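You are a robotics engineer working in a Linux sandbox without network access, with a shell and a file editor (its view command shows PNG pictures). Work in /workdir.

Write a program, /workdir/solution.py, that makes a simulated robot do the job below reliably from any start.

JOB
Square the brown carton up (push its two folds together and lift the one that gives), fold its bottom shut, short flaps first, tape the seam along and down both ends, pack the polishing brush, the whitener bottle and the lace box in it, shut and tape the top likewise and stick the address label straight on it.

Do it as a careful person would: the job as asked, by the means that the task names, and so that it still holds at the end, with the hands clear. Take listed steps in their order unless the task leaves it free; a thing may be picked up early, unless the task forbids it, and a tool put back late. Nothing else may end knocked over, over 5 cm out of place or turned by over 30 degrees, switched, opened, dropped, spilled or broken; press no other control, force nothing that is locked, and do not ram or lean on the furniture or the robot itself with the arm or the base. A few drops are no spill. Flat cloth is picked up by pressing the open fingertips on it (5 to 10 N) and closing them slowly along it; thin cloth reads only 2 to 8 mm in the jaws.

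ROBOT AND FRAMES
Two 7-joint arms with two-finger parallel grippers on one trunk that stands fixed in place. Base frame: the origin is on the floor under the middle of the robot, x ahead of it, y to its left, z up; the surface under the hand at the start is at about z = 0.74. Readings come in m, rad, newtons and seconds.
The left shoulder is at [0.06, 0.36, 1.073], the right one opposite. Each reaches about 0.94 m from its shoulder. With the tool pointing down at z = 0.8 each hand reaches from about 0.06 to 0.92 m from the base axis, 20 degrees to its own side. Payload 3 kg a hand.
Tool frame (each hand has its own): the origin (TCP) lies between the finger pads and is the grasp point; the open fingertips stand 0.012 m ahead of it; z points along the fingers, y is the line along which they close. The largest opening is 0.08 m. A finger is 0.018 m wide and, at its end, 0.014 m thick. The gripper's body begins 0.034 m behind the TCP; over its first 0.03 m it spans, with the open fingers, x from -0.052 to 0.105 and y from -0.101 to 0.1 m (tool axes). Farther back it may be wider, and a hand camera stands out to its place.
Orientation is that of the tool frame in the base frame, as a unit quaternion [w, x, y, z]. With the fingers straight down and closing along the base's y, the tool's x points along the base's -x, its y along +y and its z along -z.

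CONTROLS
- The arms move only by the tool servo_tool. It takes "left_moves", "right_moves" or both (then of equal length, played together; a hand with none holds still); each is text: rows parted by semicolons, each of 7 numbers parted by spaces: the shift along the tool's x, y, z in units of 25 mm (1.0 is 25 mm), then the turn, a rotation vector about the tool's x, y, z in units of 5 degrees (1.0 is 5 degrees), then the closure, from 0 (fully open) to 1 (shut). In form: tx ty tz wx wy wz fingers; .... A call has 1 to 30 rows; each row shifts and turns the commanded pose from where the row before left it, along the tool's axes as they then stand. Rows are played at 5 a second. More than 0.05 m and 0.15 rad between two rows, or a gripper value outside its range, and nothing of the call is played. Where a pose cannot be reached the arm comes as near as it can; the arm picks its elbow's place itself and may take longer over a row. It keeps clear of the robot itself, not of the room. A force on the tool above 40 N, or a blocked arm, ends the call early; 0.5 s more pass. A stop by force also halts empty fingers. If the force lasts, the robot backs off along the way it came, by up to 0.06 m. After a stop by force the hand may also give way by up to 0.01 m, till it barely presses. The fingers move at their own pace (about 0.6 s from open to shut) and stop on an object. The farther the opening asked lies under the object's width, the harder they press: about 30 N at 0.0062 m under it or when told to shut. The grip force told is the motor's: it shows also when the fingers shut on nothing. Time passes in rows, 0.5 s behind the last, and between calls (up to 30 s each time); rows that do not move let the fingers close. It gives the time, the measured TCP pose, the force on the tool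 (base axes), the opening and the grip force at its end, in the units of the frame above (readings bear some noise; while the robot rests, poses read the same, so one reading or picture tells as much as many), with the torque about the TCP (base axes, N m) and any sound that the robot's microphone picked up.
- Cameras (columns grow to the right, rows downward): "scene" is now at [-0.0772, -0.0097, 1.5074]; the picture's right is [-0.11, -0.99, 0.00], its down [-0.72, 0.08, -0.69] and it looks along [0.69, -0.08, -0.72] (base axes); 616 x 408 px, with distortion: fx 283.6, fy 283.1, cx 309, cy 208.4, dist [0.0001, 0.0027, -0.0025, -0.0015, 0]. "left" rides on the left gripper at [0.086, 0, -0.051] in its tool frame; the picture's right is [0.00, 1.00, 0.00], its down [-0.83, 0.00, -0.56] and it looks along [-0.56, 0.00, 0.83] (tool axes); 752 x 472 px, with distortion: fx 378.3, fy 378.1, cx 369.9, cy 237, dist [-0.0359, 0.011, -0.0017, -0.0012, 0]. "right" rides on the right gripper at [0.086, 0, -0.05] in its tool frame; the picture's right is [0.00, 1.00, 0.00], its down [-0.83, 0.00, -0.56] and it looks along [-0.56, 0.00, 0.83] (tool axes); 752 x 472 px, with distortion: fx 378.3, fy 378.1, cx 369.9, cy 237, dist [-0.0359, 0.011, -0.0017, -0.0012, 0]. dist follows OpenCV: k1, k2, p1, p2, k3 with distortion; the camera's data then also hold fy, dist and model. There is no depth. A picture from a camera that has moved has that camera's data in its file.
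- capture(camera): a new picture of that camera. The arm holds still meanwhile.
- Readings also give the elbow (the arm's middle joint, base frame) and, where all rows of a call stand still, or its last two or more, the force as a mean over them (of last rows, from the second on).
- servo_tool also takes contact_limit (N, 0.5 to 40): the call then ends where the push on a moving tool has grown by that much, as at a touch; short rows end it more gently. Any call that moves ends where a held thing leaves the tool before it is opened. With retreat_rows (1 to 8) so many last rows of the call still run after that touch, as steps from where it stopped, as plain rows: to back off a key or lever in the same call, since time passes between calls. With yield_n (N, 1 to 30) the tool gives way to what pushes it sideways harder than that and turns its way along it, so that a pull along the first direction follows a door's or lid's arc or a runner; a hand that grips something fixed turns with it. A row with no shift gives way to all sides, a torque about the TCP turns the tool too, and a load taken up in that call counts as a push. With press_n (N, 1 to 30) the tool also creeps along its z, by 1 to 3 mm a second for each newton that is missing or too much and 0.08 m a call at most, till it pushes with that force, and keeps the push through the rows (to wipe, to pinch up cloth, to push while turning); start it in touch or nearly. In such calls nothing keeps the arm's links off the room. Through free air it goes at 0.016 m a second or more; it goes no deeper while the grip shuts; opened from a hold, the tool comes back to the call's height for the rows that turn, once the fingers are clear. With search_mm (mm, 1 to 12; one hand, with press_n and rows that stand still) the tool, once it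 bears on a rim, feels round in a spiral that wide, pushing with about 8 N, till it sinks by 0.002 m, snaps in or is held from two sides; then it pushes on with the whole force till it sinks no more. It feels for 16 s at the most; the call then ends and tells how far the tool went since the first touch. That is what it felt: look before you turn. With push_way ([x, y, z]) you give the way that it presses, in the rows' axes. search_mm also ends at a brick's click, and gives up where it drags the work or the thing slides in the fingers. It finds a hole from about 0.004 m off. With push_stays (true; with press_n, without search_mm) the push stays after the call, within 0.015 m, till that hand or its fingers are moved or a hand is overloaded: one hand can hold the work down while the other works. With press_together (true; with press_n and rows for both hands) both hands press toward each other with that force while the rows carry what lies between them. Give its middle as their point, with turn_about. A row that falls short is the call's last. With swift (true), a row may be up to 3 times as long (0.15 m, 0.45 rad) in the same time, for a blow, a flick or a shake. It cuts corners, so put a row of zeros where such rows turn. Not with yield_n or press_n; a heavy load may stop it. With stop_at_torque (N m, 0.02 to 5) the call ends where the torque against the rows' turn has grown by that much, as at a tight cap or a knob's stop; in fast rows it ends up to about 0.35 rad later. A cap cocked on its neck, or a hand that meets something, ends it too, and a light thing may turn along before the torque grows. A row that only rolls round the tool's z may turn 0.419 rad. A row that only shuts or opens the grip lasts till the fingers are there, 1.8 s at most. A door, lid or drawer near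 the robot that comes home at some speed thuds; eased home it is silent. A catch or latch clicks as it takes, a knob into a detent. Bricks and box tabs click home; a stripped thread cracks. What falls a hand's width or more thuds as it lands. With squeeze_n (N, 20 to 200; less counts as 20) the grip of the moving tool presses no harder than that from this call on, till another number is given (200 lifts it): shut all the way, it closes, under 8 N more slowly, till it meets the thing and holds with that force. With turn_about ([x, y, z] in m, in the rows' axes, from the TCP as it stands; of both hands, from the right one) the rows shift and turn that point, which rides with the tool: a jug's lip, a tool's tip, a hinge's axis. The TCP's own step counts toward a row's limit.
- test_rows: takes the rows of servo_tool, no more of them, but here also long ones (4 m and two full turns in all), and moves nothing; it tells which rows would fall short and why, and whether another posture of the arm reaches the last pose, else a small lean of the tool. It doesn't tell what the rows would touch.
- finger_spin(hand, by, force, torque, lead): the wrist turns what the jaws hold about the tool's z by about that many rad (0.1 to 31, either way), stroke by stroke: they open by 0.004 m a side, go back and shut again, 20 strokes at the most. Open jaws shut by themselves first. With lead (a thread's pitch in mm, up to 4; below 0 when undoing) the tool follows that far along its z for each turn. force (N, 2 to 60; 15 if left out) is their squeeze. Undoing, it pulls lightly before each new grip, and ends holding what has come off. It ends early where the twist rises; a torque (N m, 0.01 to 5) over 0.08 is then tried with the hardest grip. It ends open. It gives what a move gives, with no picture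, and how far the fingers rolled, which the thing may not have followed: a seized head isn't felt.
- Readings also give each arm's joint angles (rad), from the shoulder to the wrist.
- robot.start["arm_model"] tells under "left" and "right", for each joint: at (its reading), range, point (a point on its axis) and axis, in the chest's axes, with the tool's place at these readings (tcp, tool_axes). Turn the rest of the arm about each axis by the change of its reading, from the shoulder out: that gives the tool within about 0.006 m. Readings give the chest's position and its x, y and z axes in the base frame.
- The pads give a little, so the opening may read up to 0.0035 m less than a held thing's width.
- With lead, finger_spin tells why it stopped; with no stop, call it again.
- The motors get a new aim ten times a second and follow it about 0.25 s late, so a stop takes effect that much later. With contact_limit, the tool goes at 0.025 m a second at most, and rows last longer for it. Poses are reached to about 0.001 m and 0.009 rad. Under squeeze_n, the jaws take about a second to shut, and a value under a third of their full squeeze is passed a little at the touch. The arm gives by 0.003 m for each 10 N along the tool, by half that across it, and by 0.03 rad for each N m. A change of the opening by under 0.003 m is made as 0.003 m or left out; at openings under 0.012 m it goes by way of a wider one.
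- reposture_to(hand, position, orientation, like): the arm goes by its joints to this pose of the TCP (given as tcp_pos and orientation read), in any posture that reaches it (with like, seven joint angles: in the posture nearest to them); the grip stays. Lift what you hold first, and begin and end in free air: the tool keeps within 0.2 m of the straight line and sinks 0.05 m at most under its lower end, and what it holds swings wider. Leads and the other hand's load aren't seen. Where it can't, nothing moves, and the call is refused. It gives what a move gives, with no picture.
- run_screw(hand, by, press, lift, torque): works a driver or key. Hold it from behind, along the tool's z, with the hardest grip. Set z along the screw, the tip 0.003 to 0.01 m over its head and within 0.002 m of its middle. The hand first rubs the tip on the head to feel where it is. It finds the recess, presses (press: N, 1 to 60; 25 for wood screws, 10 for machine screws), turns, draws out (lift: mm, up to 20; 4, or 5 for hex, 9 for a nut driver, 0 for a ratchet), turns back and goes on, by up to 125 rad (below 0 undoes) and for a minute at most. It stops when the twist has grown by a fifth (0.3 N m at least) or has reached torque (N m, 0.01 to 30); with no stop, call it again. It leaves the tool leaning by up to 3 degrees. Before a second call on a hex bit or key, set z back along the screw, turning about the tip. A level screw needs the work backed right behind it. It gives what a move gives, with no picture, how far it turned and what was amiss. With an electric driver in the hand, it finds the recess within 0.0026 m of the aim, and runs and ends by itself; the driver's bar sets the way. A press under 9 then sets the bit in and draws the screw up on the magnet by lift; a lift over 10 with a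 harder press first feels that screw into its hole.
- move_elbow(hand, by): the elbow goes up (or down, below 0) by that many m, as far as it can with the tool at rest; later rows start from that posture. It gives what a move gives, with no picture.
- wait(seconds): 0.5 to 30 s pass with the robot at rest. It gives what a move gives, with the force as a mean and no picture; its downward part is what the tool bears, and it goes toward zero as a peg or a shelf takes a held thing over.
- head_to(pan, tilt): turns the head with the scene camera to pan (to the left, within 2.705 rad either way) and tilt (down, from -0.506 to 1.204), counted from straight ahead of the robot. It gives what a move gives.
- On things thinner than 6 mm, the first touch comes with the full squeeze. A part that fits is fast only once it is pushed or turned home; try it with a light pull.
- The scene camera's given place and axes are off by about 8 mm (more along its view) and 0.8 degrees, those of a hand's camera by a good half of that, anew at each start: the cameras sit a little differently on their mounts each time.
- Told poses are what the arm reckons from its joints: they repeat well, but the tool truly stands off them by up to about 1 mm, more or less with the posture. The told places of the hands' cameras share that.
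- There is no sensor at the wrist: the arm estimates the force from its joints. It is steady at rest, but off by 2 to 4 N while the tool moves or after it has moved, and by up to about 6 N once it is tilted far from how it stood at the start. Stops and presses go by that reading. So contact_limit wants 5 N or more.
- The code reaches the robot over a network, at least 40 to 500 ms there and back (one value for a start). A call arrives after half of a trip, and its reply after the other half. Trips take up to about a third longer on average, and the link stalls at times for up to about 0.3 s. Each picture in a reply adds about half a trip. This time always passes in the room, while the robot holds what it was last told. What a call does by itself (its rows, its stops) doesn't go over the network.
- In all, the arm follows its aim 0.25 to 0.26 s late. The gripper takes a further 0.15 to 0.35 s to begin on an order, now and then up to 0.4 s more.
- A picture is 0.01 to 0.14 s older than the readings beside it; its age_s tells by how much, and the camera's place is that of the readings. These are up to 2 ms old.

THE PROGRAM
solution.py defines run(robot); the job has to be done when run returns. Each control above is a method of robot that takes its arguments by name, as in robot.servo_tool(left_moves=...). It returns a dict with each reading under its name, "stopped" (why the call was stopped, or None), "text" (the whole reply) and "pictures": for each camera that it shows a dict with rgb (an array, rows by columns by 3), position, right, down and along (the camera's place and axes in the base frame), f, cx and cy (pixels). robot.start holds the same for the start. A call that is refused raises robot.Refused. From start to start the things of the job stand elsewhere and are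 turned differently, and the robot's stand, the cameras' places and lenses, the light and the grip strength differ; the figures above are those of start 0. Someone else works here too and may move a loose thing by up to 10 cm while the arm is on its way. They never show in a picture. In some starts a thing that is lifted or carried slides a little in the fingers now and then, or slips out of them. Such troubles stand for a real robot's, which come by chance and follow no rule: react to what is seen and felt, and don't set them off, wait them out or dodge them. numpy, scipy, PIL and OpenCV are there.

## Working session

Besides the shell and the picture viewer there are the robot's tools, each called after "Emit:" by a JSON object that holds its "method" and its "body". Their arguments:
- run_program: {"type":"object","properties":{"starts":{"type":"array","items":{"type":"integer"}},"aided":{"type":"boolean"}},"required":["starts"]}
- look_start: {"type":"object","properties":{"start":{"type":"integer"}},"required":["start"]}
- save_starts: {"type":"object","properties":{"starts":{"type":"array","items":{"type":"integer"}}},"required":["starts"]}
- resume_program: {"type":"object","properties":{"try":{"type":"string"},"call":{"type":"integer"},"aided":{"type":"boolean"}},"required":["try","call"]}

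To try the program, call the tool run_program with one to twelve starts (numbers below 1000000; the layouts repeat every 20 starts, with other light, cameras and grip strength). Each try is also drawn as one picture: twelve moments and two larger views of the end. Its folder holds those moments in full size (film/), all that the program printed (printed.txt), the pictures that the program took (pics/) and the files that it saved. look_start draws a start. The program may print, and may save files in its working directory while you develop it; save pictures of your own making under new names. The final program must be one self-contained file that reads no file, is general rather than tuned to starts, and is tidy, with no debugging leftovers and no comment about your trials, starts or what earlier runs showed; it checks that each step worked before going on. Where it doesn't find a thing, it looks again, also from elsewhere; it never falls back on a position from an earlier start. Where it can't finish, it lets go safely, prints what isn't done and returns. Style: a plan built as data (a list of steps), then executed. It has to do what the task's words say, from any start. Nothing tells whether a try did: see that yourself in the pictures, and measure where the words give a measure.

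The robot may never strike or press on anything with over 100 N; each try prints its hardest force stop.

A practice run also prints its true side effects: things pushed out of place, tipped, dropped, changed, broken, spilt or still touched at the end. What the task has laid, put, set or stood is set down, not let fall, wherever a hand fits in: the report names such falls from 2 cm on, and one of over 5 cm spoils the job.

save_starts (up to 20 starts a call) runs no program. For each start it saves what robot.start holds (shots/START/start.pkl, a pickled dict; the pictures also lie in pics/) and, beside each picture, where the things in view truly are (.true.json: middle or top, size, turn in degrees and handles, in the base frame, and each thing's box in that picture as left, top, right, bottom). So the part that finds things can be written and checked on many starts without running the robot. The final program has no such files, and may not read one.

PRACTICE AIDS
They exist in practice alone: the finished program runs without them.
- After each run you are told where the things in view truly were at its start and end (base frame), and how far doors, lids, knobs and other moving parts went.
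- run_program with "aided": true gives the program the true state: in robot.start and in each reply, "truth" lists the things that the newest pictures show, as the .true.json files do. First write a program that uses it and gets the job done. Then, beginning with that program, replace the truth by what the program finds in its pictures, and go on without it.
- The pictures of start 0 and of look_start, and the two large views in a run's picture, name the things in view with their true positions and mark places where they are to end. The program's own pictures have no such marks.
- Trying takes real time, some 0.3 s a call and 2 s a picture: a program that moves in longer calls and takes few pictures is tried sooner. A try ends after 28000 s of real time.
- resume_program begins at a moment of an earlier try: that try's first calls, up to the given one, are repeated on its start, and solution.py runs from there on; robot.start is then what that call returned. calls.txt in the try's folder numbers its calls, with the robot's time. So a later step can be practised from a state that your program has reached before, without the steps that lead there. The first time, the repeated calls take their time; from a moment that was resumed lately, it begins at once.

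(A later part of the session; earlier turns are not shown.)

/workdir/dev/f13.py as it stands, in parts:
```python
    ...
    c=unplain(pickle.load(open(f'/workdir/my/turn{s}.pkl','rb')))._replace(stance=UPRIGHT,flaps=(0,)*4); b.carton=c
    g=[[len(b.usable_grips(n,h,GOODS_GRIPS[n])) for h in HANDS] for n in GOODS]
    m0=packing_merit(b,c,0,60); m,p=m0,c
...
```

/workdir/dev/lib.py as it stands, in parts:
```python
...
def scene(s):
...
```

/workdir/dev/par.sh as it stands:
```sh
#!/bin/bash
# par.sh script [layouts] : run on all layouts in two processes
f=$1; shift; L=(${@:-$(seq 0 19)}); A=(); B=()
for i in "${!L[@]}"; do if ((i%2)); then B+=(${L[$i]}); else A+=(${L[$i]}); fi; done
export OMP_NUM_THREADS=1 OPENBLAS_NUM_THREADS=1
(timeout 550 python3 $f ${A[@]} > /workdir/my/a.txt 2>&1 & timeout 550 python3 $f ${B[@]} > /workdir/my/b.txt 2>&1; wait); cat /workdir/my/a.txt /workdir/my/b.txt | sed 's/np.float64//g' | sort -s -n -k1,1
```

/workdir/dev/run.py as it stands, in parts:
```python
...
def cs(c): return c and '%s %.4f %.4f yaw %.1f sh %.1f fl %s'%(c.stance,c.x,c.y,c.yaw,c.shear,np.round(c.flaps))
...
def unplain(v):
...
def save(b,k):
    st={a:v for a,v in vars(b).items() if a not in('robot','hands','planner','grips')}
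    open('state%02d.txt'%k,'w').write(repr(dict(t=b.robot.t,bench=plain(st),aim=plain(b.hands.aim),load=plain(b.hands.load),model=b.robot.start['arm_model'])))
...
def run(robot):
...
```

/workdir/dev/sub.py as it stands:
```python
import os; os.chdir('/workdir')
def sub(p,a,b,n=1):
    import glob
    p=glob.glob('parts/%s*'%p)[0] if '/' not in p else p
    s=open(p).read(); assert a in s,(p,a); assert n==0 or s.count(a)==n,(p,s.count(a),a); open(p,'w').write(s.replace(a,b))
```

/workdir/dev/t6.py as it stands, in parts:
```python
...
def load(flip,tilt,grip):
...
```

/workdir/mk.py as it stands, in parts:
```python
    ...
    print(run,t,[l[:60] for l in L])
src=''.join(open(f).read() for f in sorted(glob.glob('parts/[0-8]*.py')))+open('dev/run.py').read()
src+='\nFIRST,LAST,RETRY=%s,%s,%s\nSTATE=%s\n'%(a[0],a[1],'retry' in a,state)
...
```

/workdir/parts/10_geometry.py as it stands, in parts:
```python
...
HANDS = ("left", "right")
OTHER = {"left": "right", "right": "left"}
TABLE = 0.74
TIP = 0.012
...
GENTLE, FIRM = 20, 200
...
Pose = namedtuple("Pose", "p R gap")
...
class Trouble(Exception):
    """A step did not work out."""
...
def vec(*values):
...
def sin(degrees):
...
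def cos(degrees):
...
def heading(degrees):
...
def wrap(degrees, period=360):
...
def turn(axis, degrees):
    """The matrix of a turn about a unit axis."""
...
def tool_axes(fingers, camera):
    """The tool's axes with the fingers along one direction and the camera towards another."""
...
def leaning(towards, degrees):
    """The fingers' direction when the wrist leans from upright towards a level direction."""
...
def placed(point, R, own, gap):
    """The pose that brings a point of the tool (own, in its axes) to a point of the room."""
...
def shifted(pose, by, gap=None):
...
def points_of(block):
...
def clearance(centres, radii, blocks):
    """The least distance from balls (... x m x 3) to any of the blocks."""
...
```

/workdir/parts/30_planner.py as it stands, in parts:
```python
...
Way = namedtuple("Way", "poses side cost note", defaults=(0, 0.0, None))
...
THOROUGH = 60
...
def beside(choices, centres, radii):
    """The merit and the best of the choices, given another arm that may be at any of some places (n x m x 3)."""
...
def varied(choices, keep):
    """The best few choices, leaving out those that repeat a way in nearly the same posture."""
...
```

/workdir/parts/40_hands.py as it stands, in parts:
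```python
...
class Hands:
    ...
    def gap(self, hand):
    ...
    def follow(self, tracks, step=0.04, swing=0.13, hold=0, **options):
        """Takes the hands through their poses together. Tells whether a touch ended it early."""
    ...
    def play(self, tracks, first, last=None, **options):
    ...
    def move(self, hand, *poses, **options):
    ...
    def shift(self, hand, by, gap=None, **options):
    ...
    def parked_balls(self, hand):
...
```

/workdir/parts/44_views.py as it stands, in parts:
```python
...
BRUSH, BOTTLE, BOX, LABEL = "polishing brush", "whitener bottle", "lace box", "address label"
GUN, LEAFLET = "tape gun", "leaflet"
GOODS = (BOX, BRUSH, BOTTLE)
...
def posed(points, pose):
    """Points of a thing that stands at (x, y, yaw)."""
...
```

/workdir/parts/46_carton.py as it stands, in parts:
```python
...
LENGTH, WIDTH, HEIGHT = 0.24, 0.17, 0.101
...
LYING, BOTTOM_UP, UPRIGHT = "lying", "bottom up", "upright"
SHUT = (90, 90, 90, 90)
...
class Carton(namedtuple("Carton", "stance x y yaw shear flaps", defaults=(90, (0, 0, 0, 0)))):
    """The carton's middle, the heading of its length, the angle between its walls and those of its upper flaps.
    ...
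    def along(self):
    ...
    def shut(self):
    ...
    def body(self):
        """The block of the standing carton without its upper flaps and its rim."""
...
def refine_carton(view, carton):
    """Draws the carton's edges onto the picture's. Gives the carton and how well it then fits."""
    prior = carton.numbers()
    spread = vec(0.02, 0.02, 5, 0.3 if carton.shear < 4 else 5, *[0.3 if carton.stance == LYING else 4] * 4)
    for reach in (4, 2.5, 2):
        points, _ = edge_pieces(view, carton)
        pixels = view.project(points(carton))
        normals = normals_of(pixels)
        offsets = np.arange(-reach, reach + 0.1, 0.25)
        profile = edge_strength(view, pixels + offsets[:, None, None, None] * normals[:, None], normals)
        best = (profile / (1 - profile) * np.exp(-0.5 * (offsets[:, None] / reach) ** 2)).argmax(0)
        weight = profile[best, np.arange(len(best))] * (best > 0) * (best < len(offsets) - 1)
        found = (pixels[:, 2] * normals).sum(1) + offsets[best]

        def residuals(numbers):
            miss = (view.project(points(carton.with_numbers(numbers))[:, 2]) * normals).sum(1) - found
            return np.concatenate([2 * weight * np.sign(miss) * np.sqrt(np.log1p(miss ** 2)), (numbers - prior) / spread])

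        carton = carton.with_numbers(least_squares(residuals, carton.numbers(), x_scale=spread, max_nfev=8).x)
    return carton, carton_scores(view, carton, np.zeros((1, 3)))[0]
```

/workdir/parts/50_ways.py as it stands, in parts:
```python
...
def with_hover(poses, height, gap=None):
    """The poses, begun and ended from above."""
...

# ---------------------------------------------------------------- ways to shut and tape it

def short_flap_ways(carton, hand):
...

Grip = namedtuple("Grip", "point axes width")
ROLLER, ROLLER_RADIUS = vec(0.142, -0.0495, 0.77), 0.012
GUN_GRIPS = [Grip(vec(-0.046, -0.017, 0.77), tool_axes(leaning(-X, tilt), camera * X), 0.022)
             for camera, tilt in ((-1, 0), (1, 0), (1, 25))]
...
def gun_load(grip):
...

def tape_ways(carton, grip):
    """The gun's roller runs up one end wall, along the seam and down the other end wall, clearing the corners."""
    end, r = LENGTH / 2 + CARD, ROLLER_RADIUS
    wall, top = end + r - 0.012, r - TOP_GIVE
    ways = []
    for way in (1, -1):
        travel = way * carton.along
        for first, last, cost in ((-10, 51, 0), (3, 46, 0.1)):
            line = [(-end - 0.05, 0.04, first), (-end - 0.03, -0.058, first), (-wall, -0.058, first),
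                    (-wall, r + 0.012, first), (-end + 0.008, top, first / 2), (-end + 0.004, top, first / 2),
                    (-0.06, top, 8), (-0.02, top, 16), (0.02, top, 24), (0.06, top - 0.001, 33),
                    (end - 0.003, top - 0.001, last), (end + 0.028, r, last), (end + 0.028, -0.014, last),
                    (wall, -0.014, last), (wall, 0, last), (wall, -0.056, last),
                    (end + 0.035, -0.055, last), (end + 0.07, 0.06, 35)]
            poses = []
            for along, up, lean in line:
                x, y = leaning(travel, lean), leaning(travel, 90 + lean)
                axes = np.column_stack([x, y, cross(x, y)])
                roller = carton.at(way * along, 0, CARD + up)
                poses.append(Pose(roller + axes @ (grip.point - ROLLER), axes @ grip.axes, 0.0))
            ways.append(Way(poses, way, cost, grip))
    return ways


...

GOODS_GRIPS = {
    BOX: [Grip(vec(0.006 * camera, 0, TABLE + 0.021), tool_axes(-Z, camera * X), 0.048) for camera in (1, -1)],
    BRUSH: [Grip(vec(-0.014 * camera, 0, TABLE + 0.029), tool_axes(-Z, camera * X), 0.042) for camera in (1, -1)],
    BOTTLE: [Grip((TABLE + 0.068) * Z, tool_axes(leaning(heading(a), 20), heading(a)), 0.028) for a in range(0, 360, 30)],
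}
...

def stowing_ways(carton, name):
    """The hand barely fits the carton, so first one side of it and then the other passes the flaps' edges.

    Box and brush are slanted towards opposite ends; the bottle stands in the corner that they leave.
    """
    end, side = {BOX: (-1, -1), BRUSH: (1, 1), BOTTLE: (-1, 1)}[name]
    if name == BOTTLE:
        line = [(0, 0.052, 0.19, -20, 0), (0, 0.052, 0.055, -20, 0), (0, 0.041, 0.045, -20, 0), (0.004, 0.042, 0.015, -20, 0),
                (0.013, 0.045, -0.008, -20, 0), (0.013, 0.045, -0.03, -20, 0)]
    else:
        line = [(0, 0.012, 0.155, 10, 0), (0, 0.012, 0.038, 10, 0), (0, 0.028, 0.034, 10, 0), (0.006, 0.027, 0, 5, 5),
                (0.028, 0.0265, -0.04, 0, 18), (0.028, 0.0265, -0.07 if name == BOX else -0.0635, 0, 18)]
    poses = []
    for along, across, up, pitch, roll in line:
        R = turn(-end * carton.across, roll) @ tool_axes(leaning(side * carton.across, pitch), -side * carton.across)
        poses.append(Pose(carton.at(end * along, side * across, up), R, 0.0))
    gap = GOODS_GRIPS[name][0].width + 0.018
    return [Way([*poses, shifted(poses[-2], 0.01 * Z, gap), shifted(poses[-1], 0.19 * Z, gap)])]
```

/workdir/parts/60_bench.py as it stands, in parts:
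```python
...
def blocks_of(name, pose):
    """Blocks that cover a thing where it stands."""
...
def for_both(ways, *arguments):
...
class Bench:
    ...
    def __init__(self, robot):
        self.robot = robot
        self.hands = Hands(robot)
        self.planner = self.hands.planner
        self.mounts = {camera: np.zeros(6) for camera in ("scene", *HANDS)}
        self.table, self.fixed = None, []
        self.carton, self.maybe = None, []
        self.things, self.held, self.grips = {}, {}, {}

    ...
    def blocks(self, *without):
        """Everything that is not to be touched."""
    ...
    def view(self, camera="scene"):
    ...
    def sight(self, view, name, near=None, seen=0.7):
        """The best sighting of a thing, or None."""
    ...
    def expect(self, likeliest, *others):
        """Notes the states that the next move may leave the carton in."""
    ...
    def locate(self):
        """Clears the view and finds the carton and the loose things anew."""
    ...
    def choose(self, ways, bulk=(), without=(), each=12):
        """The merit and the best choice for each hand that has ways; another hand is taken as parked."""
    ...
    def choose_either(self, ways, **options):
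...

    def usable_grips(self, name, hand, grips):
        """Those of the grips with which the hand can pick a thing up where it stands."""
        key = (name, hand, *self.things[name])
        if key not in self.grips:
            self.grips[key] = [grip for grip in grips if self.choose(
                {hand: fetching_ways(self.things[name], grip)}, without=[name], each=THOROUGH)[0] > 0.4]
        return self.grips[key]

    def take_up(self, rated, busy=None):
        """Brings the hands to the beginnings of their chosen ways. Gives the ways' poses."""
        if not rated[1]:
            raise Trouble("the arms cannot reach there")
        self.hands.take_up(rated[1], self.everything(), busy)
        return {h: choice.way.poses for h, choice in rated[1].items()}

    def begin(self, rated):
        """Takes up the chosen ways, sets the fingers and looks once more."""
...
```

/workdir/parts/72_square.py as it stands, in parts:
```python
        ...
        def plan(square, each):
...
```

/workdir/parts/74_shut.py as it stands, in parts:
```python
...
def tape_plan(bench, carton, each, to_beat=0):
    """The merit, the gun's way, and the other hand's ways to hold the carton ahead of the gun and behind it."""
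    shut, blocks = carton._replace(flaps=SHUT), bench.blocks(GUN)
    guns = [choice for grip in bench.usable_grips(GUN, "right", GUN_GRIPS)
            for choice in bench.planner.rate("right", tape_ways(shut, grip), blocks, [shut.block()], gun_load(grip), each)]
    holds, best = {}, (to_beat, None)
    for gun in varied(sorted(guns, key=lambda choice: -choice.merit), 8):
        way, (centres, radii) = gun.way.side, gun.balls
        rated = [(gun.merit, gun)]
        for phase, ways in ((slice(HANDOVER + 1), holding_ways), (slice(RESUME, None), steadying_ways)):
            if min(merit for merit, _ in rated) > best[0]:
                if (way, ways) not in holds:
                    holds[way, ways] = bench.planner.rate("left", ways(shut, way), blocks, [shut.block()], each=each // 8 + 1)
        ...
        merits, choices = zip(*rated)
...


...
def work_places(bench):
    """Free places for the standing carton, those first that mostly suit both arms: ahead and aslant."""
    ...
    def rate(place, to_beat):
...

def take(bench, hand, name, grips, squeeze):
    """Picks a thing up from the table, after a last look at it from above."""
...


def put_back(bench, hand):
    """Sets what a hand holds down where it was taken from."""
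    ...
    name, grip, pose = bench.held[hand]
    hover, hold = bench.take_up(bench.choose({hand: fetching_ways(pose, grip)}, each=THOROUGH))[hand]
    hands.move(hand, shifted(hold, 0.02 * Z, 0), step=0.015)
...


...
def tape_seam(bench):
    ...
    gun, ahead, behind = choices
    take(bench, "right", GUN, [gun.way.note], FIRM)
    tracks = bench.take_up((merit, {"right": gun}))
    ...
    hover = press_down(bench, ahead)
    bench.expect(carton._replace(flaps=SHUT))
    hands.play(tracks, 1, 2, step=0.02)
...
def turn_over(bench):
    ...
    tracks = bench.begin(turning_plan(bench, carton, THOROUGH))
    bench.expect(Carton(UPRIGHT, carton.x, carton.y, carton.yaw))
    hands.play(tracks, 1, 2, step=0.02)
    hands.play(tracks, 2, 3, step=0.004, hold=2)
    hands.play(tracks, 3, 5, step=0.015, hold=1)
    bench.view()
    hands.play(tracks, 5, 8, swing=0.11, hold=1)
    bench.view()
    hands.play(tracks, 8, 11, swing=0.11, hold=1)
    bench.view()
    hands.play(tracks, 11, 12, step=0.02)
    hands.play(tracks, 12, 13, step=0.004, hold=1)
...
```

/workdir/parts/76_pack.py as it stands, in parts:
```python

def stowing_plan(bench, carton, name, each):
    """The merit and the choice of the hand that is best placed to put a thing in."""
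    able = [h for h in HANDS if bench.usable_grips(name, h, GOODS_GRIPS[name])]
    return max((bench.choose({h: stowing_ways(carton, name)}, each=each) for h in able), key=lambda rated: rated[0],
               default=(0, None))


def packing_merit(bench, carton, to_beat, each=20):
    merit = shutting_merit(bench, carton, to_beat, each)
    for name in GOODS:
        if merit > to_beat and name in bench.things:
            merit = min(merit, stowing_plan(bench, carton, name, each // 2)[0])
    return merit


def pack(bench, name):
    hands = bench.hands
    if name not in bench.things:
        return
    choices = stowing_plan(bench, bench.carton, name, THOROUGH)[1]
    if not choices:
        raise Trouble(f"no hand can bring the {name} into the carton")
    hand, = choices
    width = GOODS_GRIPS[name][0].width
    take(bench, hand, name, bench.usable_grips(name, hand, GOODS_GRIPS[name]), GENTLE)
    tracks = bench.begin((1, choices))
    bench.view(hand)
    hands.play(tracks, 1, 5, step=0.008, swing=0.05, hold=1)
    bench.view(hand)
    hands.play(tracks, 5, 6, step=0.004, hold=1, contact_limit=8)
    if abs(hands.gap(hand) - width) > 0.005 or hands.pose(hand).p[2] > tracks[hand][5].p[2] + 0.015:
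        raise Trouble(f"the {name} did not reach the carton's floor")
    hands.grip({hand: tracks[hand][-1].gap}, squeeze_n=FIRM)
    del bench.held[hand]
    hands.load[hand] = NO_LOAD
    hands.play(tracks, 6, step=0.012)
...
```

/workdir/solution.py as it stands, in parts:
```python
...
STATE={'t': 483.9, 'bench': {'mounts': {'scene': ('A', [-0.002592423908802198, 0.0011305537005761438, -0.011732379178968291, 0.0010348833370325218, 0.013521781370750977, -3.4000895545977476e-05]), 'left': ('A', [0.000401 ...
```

View /workdir/my/m.png

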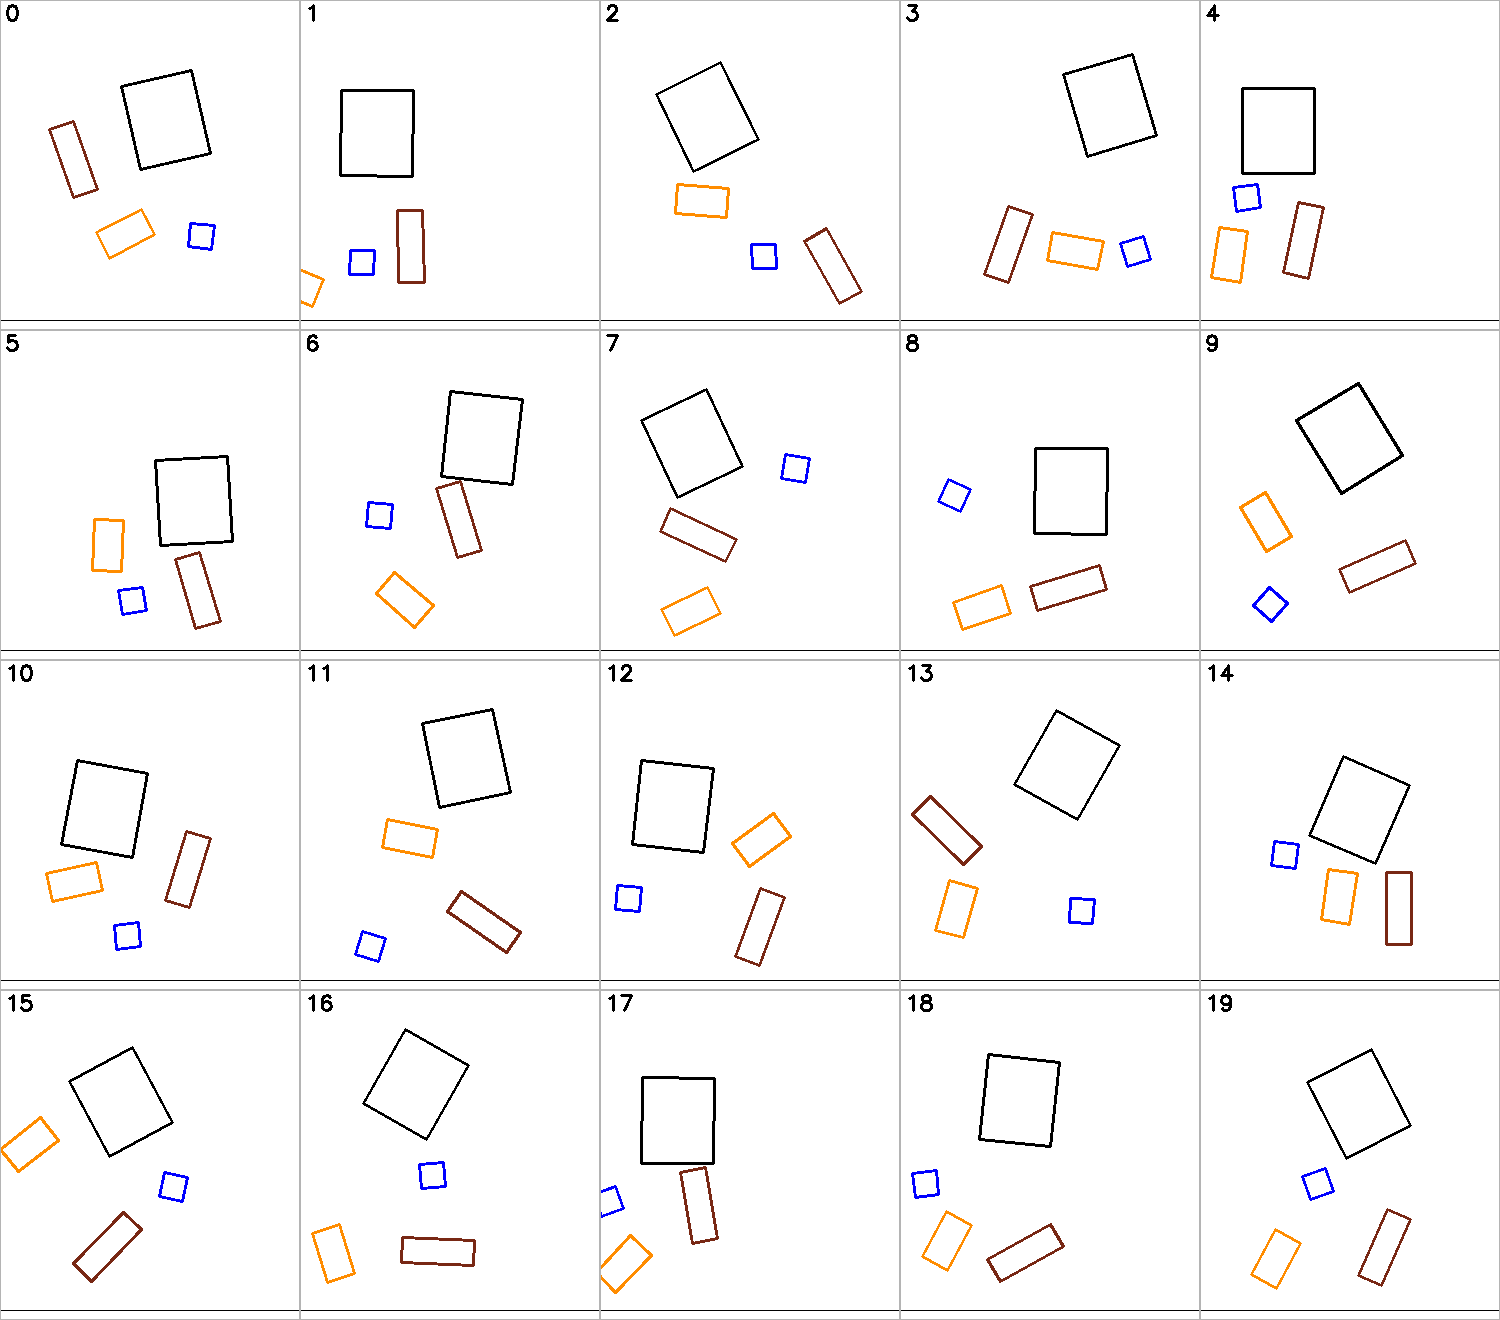

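```bash
cd /workdir; python3 - <<'EOF'
exec(open('dev/sub.py').read())
s=open('parts/60_bench.py').read()
i=s.index('    def usable_grips'); j=s.index('    def take_up')
s=s[:i]+'''    def pickings(self, name, hand, carton):
        """The good choices with which a hand can pick a thing up beside the carton, the best first."""
        key = (name, hand, repr(self.things))
        if key not in self.rated:
            choices = self.planner.rate(hand, fetching_ways(self.things[name], GRIPS[name]), self.blocks(name), each=THOROUGH)
            self.rated[key] = varied([choice for choice in choices if choice.merit > 0.4], 40)
        block = carton.block()
        return [choice for choice in self.rated[key] if clearance(*choice.balls, [block]).min() > 0.008]

'''+s[j:]
s=s.replace("self.things, self.held, self.grips = {}, {}, {}","self.things, self.held, self.rated = {}, {}, {}")
open('parts/60_bench.py','w').write(s)
sub('dev/run.py',"'planner','grips'","'planner','rated'")
s=open('parts/50_ways.py').read()
i=s.index('GOODS_GRIPS = {'); j=s.index('def stowing_ways')
s=s[:i]+s[j:]
s=s.replace('GOODS_GRIPS[name]','GRIPS[name]')
i=s.index('Grip = namedtuple'); j=s.index('def tape_ways')
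s=s[:i]+s[j:]
s=s.replace('''# ---------------------------------------------------------------- ways to shut and tape it
''','''# ---------------------------------------------------------------- ways to pick things up

Grip = namedtuple("Grip", "point axes width")
ROLLER, ROLLER_RADIUS = vec(0.142, -0.0495, TABLE + 0.03), 0.012
GRIPS = {
    BOX: [Grip(vec(0.006 * camera, 0, TABLE + 0.021), tool_axes(-Z, camera * X), 0.048) for camera in (1, -1)],
    BRUSH: [Grip(vec(-0.014 * camera, 0, TABLE + 0.029), tool_axes(-Z, camera * X), 0.042) for camera in (1, -1)],
    BOTTLE: [Grip((TABLE + 0.068) * Z, tool_axes(leaning(heading(a), 20), heading(a)), 0.028) for a in range(0, 360, 30)],
    GUN: [Grip(vec(-0.046, -0.017, ROLLER[2]), tool_axes(leaning(-X, tilt), camera * X), 0.022)
          for camera, tilt in ((-1, 0), (1, 0), (1, 25))],
}
BULKS = {
    BOX: [(x, 0, 0.015, 0.03) for x in (-0.02, 0.02)],
    BRUSH: [(x, 0, 0.019, 0.03) for x in (-0.04, 0, 0.04)],
    BOTTLE: [(0, 0, 0.025, 0.03)],
    GUN: [*((0.036 + 0.028 * cos(a), 0.01 + 0.028 * sin(a), 0.03, 0.031) for a in range(0, 360, 60)),
          *((*ROLLER[:2], z, 0.013) for z in (0.015, 0.045)), (0.105, -0.028, 0.03, 0.026),
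          *((x, -0.017, 0.03, 0.018) for x in (-0.08, -0.11, -0.138))],
}


def load_of(name, grip):
    """Balls that cover a thing, in the axes of the tool that holds it."""
    balls = np.array(BULKS[name])
    return (balls[:, :3] + TABLE * Z - grip.point) @ grip.axes, balls[:, 3]


def fetching_ways(pose, grips):
    """The hand comes down on a thing that stands at a pose."""
    holds = [Pose(posed(grip.point, pose), turn(Z, pose[2]) @ grip.axes, min(grip.width + 0.036, 0.072)) for grip in grips]
    return [Way([shifted(hold, 0.11 * Z), hold], note=grip) for hold, grip in zip(holds, grips)]


def sliding_ways(top, by):
    """The shut fingers press on a thing's top and slide it along."""
    return [Way(with_hover([placed(point - 0.003 * Z, tool_axes(-Z, heading(yaw)), TIP * Z, 0.0) for point in (top, top + by)], 0.08))
            for yaw in range(0, 360, 30)]


# ---------------------------------------------------------------- ways to shut and tape it

HANDOVER, RESUME, TOP_GIVE = 6, 9, 0.006

''')
open('parts/50_ways.py','w').write(s)
sub('74','''    guns = [choice for grip in bench.usable_grips(GUN, "right", GUN_GRIPS)
            for choice in bench.planner.rate("right", tape_ways(shut, grip), blocks, [shut.block()], gun_load(grip), each)]
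''','''    pickings = bench.pickings(GUN, "right", carton)
    guns = [choice for grip in GRIPS[GUN] if any(picking.way.note is grip for picking in pickings)
            for choice in bench.planner.rate("right", tape_ways(shut, grip), blocks, [shut.block()], load_of(GUN, grip), each)]
''')
s=open('parts/74_shut.py').read()
i=s.index('def take('); j=s.index('def put_back')
s=s[:i]+'''def take(bench, hand, name, pickings, squeeze):
    """Picks a thing up from the table, after a last look at it from above."""
    hands, pose = bench.hands, bench.things[name]
    merit, choice = beside(pickings, *hands.parked_balls(OTHER[hand]))
    hold = bench.begin((merit, choice and {hand: choice}))[hand][1]
    seen = bench.sight(bench.view(hand), name, pose, seen=0.3)
    if not seen:
        raise Trouble(f"the {name} is not under the hand")
    print(name, 'seen', seen.pose - pose, seen.match, seen.seen)
    yaw = 0 if name == BOTTLE else wrap(seen.pose[2] - pose[2], 360 if name == GUN else 180)
    if math.dist(seen.pose[:2], pose[:2]) > 0.008 or abs(yaw) > 8:
        bench.things[name] = seen.pose
        raise Trouble(f"the {name} has been moved")
    hands.move(hand, hold, step=0.015, hold=1)
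    hands.grip({hand: 0}, hold=6, squeeze_n=squeeze)
    grip = choice.way.note
    if abs(hands.gap(hand) - grip.width) > 0.005:
        raise Trouble(f"the {hand} hand missed the {name}")
    bench.held[hand], hands.load[hand] = (name, grip, bench.things.pop(name)), load_of(name, grip)
    hands.shift(hand, 0.11 * Z, step=0.015)


'''+s[j:]
s=s.replace('''take(bench, "right", GUN, [gun.way.note], FIRM)''','''take(bench, "right", GUN, [c for c in bench.pickings(GUN, "right", carton) if c.way.note is gun.way.note], FIRM)''')
s=s.replace('''bench.choose({hand: fetching_ways(pose, grip)}, each=THOROUGH))[hand]''','''bench.choose({hand: fetching_ways(pose, [grip])}, [bench.carton.block()], each=THOROUGH))[hand]''')
open('parts/74_shut.py','w').write(s)
s=open('parts/76_pack.py').read()
i=s.index('def stowing_plan'); j=s.index('def packing_merit')
s=s[:i]+'''def stowing_plan(bench, carton, name, each):
    """The merit and the choice of the hand that is best placed to put a thing in."""
    plans = [(0, None)]
    for hand in HANDS:
        merit, choices = bench.choose({hand: stowing_ways(carton, name)}, each=each)
        plans.append((merit if bench.pickings(name, hand, carton) else min(merit, 0.9 if hand == "left" else 0.2), choices))
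    return max(plans, key=lambda plan: plan[0])


def slide_free(bench, hand, name):
    """Slides a thing away from its neighbours until there is room for the hand round it."""
    hands, pose, bulk = bench.hands, bench.things[name], [bench.carton.block()]
    block, = blocks_of(name, pose)
    others = bench.blocks(name) + bulk
    needed = min(0.008, clearance(points_of(block), 0.0, others) - 0.001)
    slides = sorted(itertools.product((0.02, 0.035, 0.05, 0.07, 0.1), range(0, 360, 30)),
                    key=lambda slide: slide[0] * (1 + abs(sin(slide[1]))))
    for by in (far * heading(pose[2] + way) for far, way in slides):
        swept = np.concatenate([points_of(block) + k * by for k in (0.3, 0.6, 1)])
        if clearance(swept, 0.0, others) < needed or swept[:, 0].min() < bench.edge + 0.01:
            continue
        if bench.choose({hand: fetching_ways(pose + by, GRIPS[name])}, bulk, [name])[0] < 0.9:
            continue
        rated = bench.choose_either(sliding_ways(block.centre + block.half * Z, by), bulk=bulk, without=[name])
        if rated[0] > 0.3:
            tracks = bench.begin(rated)
            hands.follow({h: [shifted(poses[1], 0.012 * Z)] for h, poses in tracks.items()})
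            hands.play(tracks, 1, 3, step=0.004, hold=1)
            hands.play(tracks, 3)
            bench.locate()
            return
    raise Trouble(f"there is no room for the hand round the {name}")


'''+s[j:]
s=s.replace('''    width = GOODS_GRIPS[name][0].width
    take(bench, hand, name, bench.usable_grips(name, hand, GOODS_GRIPS[name]), GENTLE)
''','''    if not bench.pickings(name, hand, bench.carton):
        slide_free(bench, hand, name)
    take(bench, hand, name, bench.pickings(name, hand, bench.carton), GENTLE)
''').replace("abs(hands.gap(hand) - width)","abs(hands.gap(hand) - GRIPS[name][0].width)")
open('parts/76_pack.py','w').write(s)
sub('dev/f13.py',"len(b.usable_grips(n,h,GOODS_GRIPS[n]))","len(b.pickings(n,h,c))")
EOF
dev/par.sh dev/f13.py 2 5 8 10; ./mk.py from 048 11 15
```

```text
2 [[0, 0], [0, 0], [40, 37]]  0.4960 -0.1600 yaw -160.0 m0 0.00  0.4660 -0.2400 yaw -140.0 0.87 6s
5 [[0, 0], [0, 0], [40, 40]]  0.4880 -0.2800 yaw -160.0 m0 0.20  0.4880 -0.2400 yaw -160.0 0.48 58s
8 [[3, 5], [0, 0], [40, 39]]  0.4400 -0.2000 yaw -170.0 m0 0.00  0.4700 -0.2000 yaw -150.0 0.90 2s
10 [[0, 0], [0, 0], [40, 40]]  0.4960 -0.2000 yaw -140.0 m0 0.90  0.4960 -0.2000 yaw -140.0 0.90 1s
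runs/048_start5 563.7 ['244 563.7 s reposture_to\n']
```

Emit:
{"method": "resume_program", "body": {"try": "048_start5", "call": 245, "aided": true}}

```text
start 5: the program ran to its end; ended at 722 s after 41 calls; force stops 0; side effects: none; picture: runs/049_start5/film.png
truly, at the start (base frame, m): brown carton middle [0.514, -0.248, 0.742], turned -89.0 degrees; polishing brush middle [0.385, -0.021, 0.759], turned -164.0 degrees; brown carton inside top [0.469, -0.249, 0.828], turned -89.0 degrees; whitener bottle middle [0.37, 0.09, 0.775], turned -24.0 degrees; lace box middle [0.462, 0.131, 0.755], turned 178.0 degrees; address label middle [0.523, -0.015, 0.815], turned -87.0 degrees; label feeder middle [0.549, -0.013, 0.777], turned -87.0 degrees; brown carton back bottom flap middle [0.423, -0.42, 0.752], turned to 0.0 degrees (shut 90.0, open 0.0); brown carton front bottom flap middle [0.42, -0.25, 0.742], turned to 0.0 degrees (shut 90.0, open 0.0); brown carton left bottom flap middle [0.423, -0.215, 0.749], turned to 0.0 degrees (shut 90.0, open 0.0); brown carton back wall middle [0.517, -0.418, 0.752], turned to 178.0 degrees (shut 90.0, open 0.0); brown carton left wall middle [0.513, -0.213, 0.749], turned to 2.0 degrees (shut 90.0, open 0.0); brown carton back top flap middle [0.61, -0.416, 0.752], turned to 0.0 degrees (shut 90.0, open 0.0); brown carton front top flap middle [0.608, -0.247, 0.742], turned to 0.0 degrees (shut 90.0, open 0.0); brown carton left top flap middle [0.603, -0.212, 0.749], turned to 0.0 degrees (shut 90.0, open 0.0); steel rod middle [0.505, 0.302, 0.762], turned 0.0 degrees
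truly, at the end (base frame, m): brown carton middle [0.441, -0.165, 0.792], turned 30.0 degrees; polishing brush middle [0.385, -0.021, 0.759], turned -164.0 degrees; brown carton inside top [0.484, -0.241, 0.748], turned 30.0 degrees; whitener bottle middle [0.37, 0.09, 0.775], turned -24.0 degrees; lace box middle [0.462, 0.131, 0.755], turned 178.0 degrees; address label middle [0.523, -0.015, 0.815], turned -87.0 degrees; brown carton left top flap middle [0.378, -0.301, 0.882], turned to -1.2 degrees (shut 90.0, open 0.0); brown carton back top flap middle [0.527, -0.315, 0.886], turned to 0.8 degrees (shut 90.0, open 0.0); brown carton front top flap middle [0.441, -0.165, 0.886], turned to 0.2 degrees (shut 90.0, open 0.0); brown carton left wall middle [0.378, -0.301, 0.792], turned to 89.6 degrees (shut 90.0, open 0.0); brown carton right top flap middle [0.59, -0.18, 0.882], turned to -0.2 degrees (shut 90.0, open 0.0); brown carton back wall middle [0.528, -0.316, 0.792], turned to 90.4 degrees (shut 90.0, open 0.0); steel rod middle [0.505, 0.404, 0.762], turned 0.0 degrees; steel rod middle [0.505, 0.37, 0.762], turned 0.0 degrees; steel rod middle [0.505, 0.438, 0.762], turned 0.0 degrees
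truly, parts that move: brown carton back bottom flap turns from 90 (shut) to 0 (open) degrees: 0 at the start, 0 to 90.4 on the way, 90.3 at the end; brown carton front bottom flap turns from 90 (shut) to 0 (open) degrees: 0 at the start, 0 to 90.5 on the way, 90.3 at the end; brown carton left bottom flap turns from 90 (shut) to 0 (open) degrees: 0 at the start, 0 to 94.2 on the way, 91.8 at the end; brown carton back wall turns from 90 (shut) to 0 (open) degrees: 178 at the start, 90.3 to 178 on the way, 90.4 at the end; brown carton left wall turns from 90 (shut) to 0 (open) degrees: 2 at the start, 2 to 89.7 on the way, 89.6 at the end; brown carton back top flap turns from 90 (shut) to 0 (open) degrees: 0 at the start, 0 to 0.8 on the way, 0.8 at the end; brown carton front top flap turns from 90 (shut) to 0 (open) degrees: 0 at the start, 0 to 1.2 on the way, 0.2 at the end; brown carton left top flap turns from 90 (shut) to 0 (open) degrees: 0 at the start, -1.3 to 0 on the way, -1.2 at the end
FAILED 11 bring it within reach again Trouble('there is no place to work on the carton') ['move_to_work_place:1673']
11 bring it within reach  t=721 real 192 cpu 90 upright 0.4810 -0.2401 yaw -150.4 sh 91.6 fl [1. 2. 2. 2.] | [0.441, -0.165, 0.792] 30.0/90 LW=90
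```

```bash
cd /workdir; cat > dev/f15.py <<'EOF'
exec(open('/workdir/dev/lib.py').read())
for s in map(int,sys.argv[1:]):
    b=scene(s)
    c=unplain(pickle.load(open(f'/workdir/my/turn{s}.pkl','rb')))._replace(stance=UPRIGHT,flaps=(0,)*4); b.carton=c
    print(s,b.things[GUN],b.edge)
    R=[]
    for p in itertools.islice(work_places(b),120):
        t=tape_plan(b,p,20)[0]
        if t>0.2: R.append((cs(p)[7:33],'t%.2f'%t,'f',['%.2f'%b.choose(for_both(w,p),bulk=[p.body()],each=4)[0] for w in (short_flap_ways,long_flap_ways)],
           [['%.1f'%b.choose({h:stowing_ways(p,n)},each=10)[0] for h in HANDS] for n in GOODS]))
    for r in R[:25]: print(s,*r)
EOF
dev/par.sh dev/f15.py 5 3 | tr -d "'"
```

```text
3 [ 0.473 -0.656 -6.69 ] 0.23600000000000015
3  0.4960 -0.2800 yaw -160.0 t0.27 f [0.37, 1.39] [[0.7, 1.2], [0.0, 1.4], [1.2, 0.0]]
3  0.4660 -0.2800 yaw -150.0 t0.75 f [1.12, 1.33] [[0.2, 0.0], [0.0, 1.3], [0.1, 0.0]]
3  0.4360 -0.2800 yaw -150.0 t0.68 f [0.94, 1.34] [[0.7, 0.0], [0.0, 1.3], [0.0, 0.0]]
3  0.4660 -0.2800 yaw -140.0 t0.91 f [0.55, 1.38] [[0.0, 0.0], [0.0, 1.3], [0.0, 0.8]]
3  0.4060 -0.2400 yaw -170.0 t0.96 f [0.87, 1.23] [[1.2, 0.0], [0.0, 1.0], [1.4, 0.0]]
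3  0.4660 -0.3200 yaw -150.0 t0.33 f [0.00, 1.37] [[0.0, 0.0], [0.0, 1.1], [0.0, 0.2]]
3  0.4360 -0.2800 yaw -170.0 t0.33 f [0.90, 1.28] [[1.1, 0.9], [0.0, 1.2], [0.0, 0.0]]
3  0.4360 -0.2800 yaw -140.0 t0.90 f [0.61, 1.38] [[0.4, 0.0], [0.0, 1.3], [0.0, 0.0]]
3  0.4360 -0.3200 yaw -150.0 t0.32 f [0.40, 1.35] [[0.0, 0.0], [0.0, 1.3], [0.0, 0.0]]
3  0.4660 -0.2800 yaw -130.0 t0.53 f [0.13, 1.38] [[0.0, 0.0], [0.0, 1.3], [0.0, 1.2]]
3  0.4060 -0.2800 yaw -140.0 t0.80 f [0.00, 1.35] [[1.3, 0.8], [0.0, 1.2], [0.0, 0.0]]
3  0.3760 -0.2400 yaw -140.0 t0.53 f [0.00, 1.23] [[1.4, 0.4], [0.0, 0.9], [1.4, 0.0]]
3  0.4060 -0.3200 yaw -150.0 t0.27 f [0.00, 1.33] [[0.0, 0.0], [0.0, 1.1], [0.0, 0.0]]
3  0.4360 -0.2800 yaw -130.0 t0.64 f [0.00, 1.37] [[0.2, 0.0], [0.0, 1.3], [0.0, 0.2]]
3  0.4360 -0.3200 yaw -140.0 t0.38 f [0.00, 1.37] [[0.0, 1.0], [0.0, 1.3], [0.0, 1.1]]
3  0.3760 -0.3200 yaw -150.0 t1.00 f [0.00, 1.28] [[0.8, 0.0], [0.0, 0.6], [0.0, 0.0]]
3  0.3760 -0.2800 yaw -140.0 t1.05 f [0.00, 1.30] [[1.3, 0.0], [0.0, 0.8], [0.6, 0.0]]
3  0.4360 -0.3600 yaw -160.0 t0.25 f [0.00, 1.30] [[0.0, 0.0], [0.0, 1.3], [0.0, 0.0]]
3  0.4060 -0.2800 yaw -130.0 t1.00 f [0.00, 1.36] [[1.1, 0.0], [0.0, 1.2], [0.0, 0.0]]
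3  0.3760 -0.2400 yaw 0.0 sh t0.91 f [0.00, 1.09] [[0.0, 0.4], [1.2, 0.0], [0.0, 0.8]]
3  0.4060 -0.3200 yaw -140.0 t0.80 f [0.00, 1.32] [[0.0, 0.0], [0.0, 1.2], [0.0, 0.0]]
3  0.4060 -0.3600 yaw -160.0 t0.47 f [0.00, 1.28] [[0.0, 0.0], [0.0, 1.1], [0.0, 0.0]]
3  0.4360 -0.2800 yaw -120.0 t0.26 f [0.16, 1.34] [[0.0, 0.0], [0.0, 1.3], [0.0, 0.5]]
3  0.3760 -0.3200 yaw -140.0 t1.00 f [0.00, 1.29] [[1.0, 0.1], [0.0, 0.8], [0.0, 0.0]]
3  0.3760 -0.3600 yaw -160.0 t0.35 f [0.00, 1.25] [[0.0, 0.0], [0.0, 0.6], [0.0, 0.0]]
5 [ 0.577 -0.642  8.05 ] 0.2880000000000001
5  0.4880 -0.2400 yaw -160.0 t0.76 f [1.02, 1.39] [[1.3, 1.2], [0.5, 1.3], [1.3, 0.8]]
5  0.4880 -0.2400 yaw -150.0 t1.15 f [1.13, 1.39] [[1.3, 1.2], [0.4, 1.4], [1.3, 0.7]]
5  0.5180 -0.2400 yaw -160.0 t1.11 f [0.19, 1.39] [[1.3, 1.2], [0.0, 1.4], [1.2, 1.1]]
5  0.5180 -0.2400 yaw -150.0 t1.09 f [1.16, 1.37] [[1.3, 1.2], [0.0, 1.4], [1.3, 1.0]]
5  0.4580 -0.2400 yaw -160.0 t0.87 f [0.87, 1.36] [[1.3, 1.1], [0.0, 1.3], [1.3, 0.3]]
5  0.4580 -0.2400 yaw -150.0 t0.92 f [0.97, 1.38] [[1.3, 0.0], [0.3, 1.3], [1.3, 0.0]]
5  0.5480 -0.2400 yaw -160.0 t1.17 f [0.00, 1.39] [[1.2, 1.3], [0.0, 1.4], [1.2, 0.5]]
5  0.5480 -0.2400 yaw -150.0 t0.98 f [0.33, 1.39] [[1.2, 1.3], [0.0, 1.4], [1.2, 1.2]]
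5  0.5780 -0.2000 yaw -160.0 t1.08 f [0.00, 1.38] [[1.2, 1.4], [0.0, 1.4], [1.2, 1.2]]
5  0.5480 -0.2000 yaw -170.0 t0.41 f [0.00, 1.37] [[1.2, 1.4], [0.6, 1.3], [1.3, 1.1]]
5  0.4880 -0.2400 yaw -140.0 t1.12 f [1.02, 1.39] [[1.3, 1.1], [0.4, 1.4], [1.3, 1.2]]
5  0.5180 -0.2400 yaw -170.0 t0.40 f [0.14, 1.39] [[1.2, 1.2], [0.0, 1.4], [1.2, 0.3]]
5  0.5180 -0.2400 yaw -140.0 t1.08 f [0.41, 1.35] [[1.3, 1.2], [0.0, 1.4], [1.3, 1.3]]
5  0.4280 -0.2400 yaw -160.0 t0.21 f [0.81, 1.30] [[1.3, 0.9], [0.0, 1.2], [1.3, 0.0]]
5  0.5780 -0.2400 yaw -160.0 t1.07 f [0.00, 1.37] [[1.2, 1.3], [0.0, 1.4], [1.0, 1.2]]
5  0.5780 -0.2400 yaw -150.0 t0.28 f [0.00, 1.35] [[1.2, 1.3], [0.0, 1.4], [1.0, 1.2]]
5  0.4880 -0.2800 yaw -160.0 t0.97 f [1.15, 1.39] [[0.6, 1.2], [0.0, 1.3], [0.9, 0.6]]
5  0.4880 -0.2800 yaw -150.0 t0.87 f [1.12, 1.38] [[0.3, 1.2], [0.0, 1.4], [0.7, 0.0]]
5  0.5180 -0.2800 yaw -160.0 t1.10 f [0.56, 1.38] [[1.1, 1.2], [0.0, 1.4], [1.2, 1.2]]
5  0.5180 -0.2800 yaw -150.0 t0.95 f [0.94, 1.39] [[0.8, 1.2], [0.0, 1.4], [1.2, 1.2]]
5  0.4580 -0.2400 yaw -170.0 t0.76 f [0.61, 1.32] [[1.2, 1.2], [0.0, 1.2], [1.3, 0.0]]
5  0.5480 -0.2400 yaw -170.0 t0.79 f [0.00, 1.37] [[1.2, 1.3], [0.0, 1.4], [1.2, 1.1]]
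5  0.5480 -0.2400 yaw -140.0 t0.71 f [0.89, 1.37] [[1.2, 1.3], [0.0, 1.4], [1.2, 1.3]]
5  0.4580 -0.2800 yaw -150.0 t0.89 f [0.61, 1.39] [[0.3, 0.0], [0.0, 1.2], [0.0, 0.5]]
5  0.6080 -0.2000 yaw -160.0 t0.25 f [0.00, 1.36] [[1.2, 1.4], [0.0, 1.3], [1.2, 1.2]]
```

```bash
cd /workdir; python3 - <<'EOF'
exec(open('dev/sub.py').read())
sub('76','''        plans.append((merit if bench.pickings(name, hand, carton) else min(merit, 0.9 if hand == "left" else 0.2), choices))
''','''        if merit and not bench.pickings(name, hand, carton):
            unhindered = bench.choose({hand: fetching_ways(bench.things[name], GRIPS[name])}, without=bench.things, each=6)
            merit = min(merit, unhindered[0], 0.9)
        plans.append((merit, choices))
''')
sub('46','''    spread = vec(0.02, 0.02, 5, 0.3 if carton.shear < 4 else 5, *[0.3 if carton.stance == LYING else 4] * 4)
''','''    rigid = carton.shear < 4 or carton.stance == UPRIGHT or carton.shut
    spread = vec(0.02, 0.02, 5, 0.1 if rigid else 5, *[0.3 if carton.stance == LYING else 4] * 4)
''')
sub('74','''    bench.expect(carton._replace(flaps=SHUT))''','''    bench.expect(carton._replace(shear=90, flaps=SHUT))''')
sub('74','''    bench.expect(Carton(UPRIGHT, carton.x, carton.y, carton.yaw))
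''','''    lengthwise = abs((tracks["left"][1].p - tracks["right"][1].p) @ carton.along) > WIDTH
    bench.expect(Carton(UPRIGHT, carton.x, carton.y, carton.yaw + 180 * lengthwise))
''')
sub('74','''    bench.view()
    hands.play(tracks, 5, 8, swing=0.11, hold=1)
    bench.view()
    hands.play(tracks, 8, 11, swing=0.11, hold=1)
    bench.view()
''','''    hands.play(tracks, 5, 11, swing=0.11)
''')
EOF
cat > dev/e50.py <<'EOF'
STATE['bench']['carton'][2][4]=90.0; STATE['bench']['maybe'][0][2][4]=90.0
EOF
./mk.py from 048 11 15 dev/e50.py
```

```text
runs/048_start5 563.7 ['244 563.7 s reposture_to\n']
```

Emit:
{"method": "resume_program", "body": {"try": "048_start5", "call": 245, "aided": true}}

```text
start 5: the program ran to its end; ended at 719 s after 59 calls; force stops 1, the hardest at 40 N; side effects: none; picture: runs/050_start5/film.png
truly, at the start (base frame, m): brown carton middle [0.514, -0.248, 0.742], turned -89.0 degrees; polishing brush middle [0.385, -0.021, 0.759], turned -164.0 degrees; brown carton inside top [0.469, -0.249, 0.828], turned -89.0 degrees; whitener bottle middle [0.37, 0.09, 0.775], turned -24.0 degrees; lace box middle [0.462, 0.131, 0.755], turned 178.0 degrees; address label middle [0.523, -0.015, 0.815], turned -87.0 degrees; label feeder middle [0.549, -0.013, 0.777], turned -87.0 degrees; brown carton back bottom flap middle [0.423, -0.42, 0.752], turned to 0.0 degrees (shut 90.0, open 0.0); brown carton front bottom flap middle [0.42, -0.25, 0.742], turned to 0.0 degrees (shut 90.0, open 0.0); brown carton left bottom flap middle [0.423, -0.215, 0.749], turned to 0.0 degrees (shut 90.0, open 0.0); brown carton back wall middle [0.517, -0.418, 0.752], turned to 178.0 degrees (shut 90.0, open 0.0); brown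 carton left wall middle [0.513, -0.213, 0.749], turned to 2.0 degrees (shut 90.0, open 0.0); brown carton back top flap middle [0.61, -0.416, 0.752], turned to 0.0 degrees (shut 90.0, open 0.0); brown carton front top flap middle [0.608, -0.247, 0.742], turned to 0.0 degrees (shut 90.0, open 0.0); brown carton left top flap middle [0.603, -0.212, 0.749], turned to 0.0 degrees (shut 90.0, open 0.0); steel rod middle [0.505, 0.302, 0.762], turned 0.0 degrees
truly, at the end (base frame, m): brown carton middle [0.356, -0.184, 0.792], turned 50.0 degrees; polishing brush middle [0.385, -0.021, 0.759], turned -164.0 degrees; brown carton inside top [0.422, -0.24, 0.748], turned 50.0 degrees; whitener bottle middle [0.37, 0.09, 0.775], turned -24.0 degrees; lace box middle [0.414, -0.194, 0.763], turned -37.0 degrees; address label middle [0.523, -0.015, 0.815], turned -87.0 degrees; label feeder middle [0.549, -0.013, 0.777], turned -87.0 degrees; brown carton right wall middle [0.501, -0.146, 0.792], turned to 89.6 degrees (shut 90.0, open 0.0); brown carton right bottom flap middle [0.473, -0.179, 0.746], turned to 90.9 degrees (shut 90.0, open 0.0); brown carton front top flap middle [0.355, -0.183, 0.886], turned to -1.4 degrees (shut 90.0, open 0.0); brown carton right top flap middle [0.501, -0.146, 0.882], turned to -0.1 degrees (shut 90.0, open 0.0); brown carton front bottom flap middle [0.389, -0.212, 0.742], turned to 90.4 degrees (shut 90.0, open 0.0); brown carton back bottom flap middle [0.456, -0.267, 0.742], turned to 90.3 degrees (shut 90.0, open 0.0); brown carton left bottom flap middle [0.372, -0.299, 0.747], turned to 91.6 degrees (shut 90.0, open 0.0); brown carton back wall middle [0.489, -0.295, 0.792], turned to 90.4 degrees (shut 90.0, open 0.0);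 brown carton back top flap middle [0.489, -0.295, 0.886], turned to 0.8 degrees (shut 90.0, open 0.0)
truly, parts that move: brown carton back bottom flap turns from 90 (shut) to 0 (open) degrees: 0 at the start, 0 to 90.4 on the way, 90.3 at the end; brown carton front bottom flap turns from 90 (shut) to 0 (open) degrees: 0 at the start, 0 to 90.4 on the way, 90.4 at the end; brown carton left bottom flap turns from 90 (shut) to 0 (open) degrees: 0 at the start, 0 to 91.8 on the way, 91.6 at the end; brown carton back wall turns from 90 (shut) to 0 (open) degrees: 178 at the start, 90.4 to 178 on the way, 90.4 at the end; brown carton left wall turns from 90 (shut) to 0 (open) degrees: 2 at the start, 2 to 89.6 on the way, 89.6 at the end; brown carton back top flap turns from 90 (shut) to 0 (open) degrees: 0 at the start, 0 to 0.8 on the way, 0.8 at the end; brown carton front top flap turns from 90 (shut) to 0 (open) degrees: 0 at the start, -1.4 to 0.2 on the way, -1.4 at the end; brown carton left top flap turns from 90 (shut) to 0 (open) degrees: 0 at the start, -1.3 to 0 on the way, -1.2 at the end
11 bring it within reach  t=640 real 93 cpu 41 upright 0.4216 -0.2411 yaw -130.4 sh 90.0 fl [-1.  3.  2.  1.] | [0.358, -0.185, 0.792] 50.0/90 LW=90
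lace box seen [0.001 0.    3.393] 0.9494620318642665 1.0177623169008199
12 pack the lace box t=708 real 59 cpu 4 upright 0.4195 -0.2399 yaw -130.3 sh 90.0 fl [-2.  3.  3.  1.] | [0.356, -0.184, 0.792] 50.0/90 LW=90
FAILED 13 pack the polishing brush Trouble('stopped in row 4 (right hand): the force on the tool passed its limit at 40 N (the readings are from after the stop); the commanded pose is now the measured one') ['pack:1859', 'slide_free:1835', 'play:389', 'follow:376']
13 pack the polishing bru t=718 real 7 cpu 1 upright 0.4195 -0.2399 yaw -130.3 sh 90.0 fl [-2.  3.  3.  1.] | [0.356, -0.184, 0.792] 50.0/90 RBF=91 FBF=90 BBF=90 LBF=92
```

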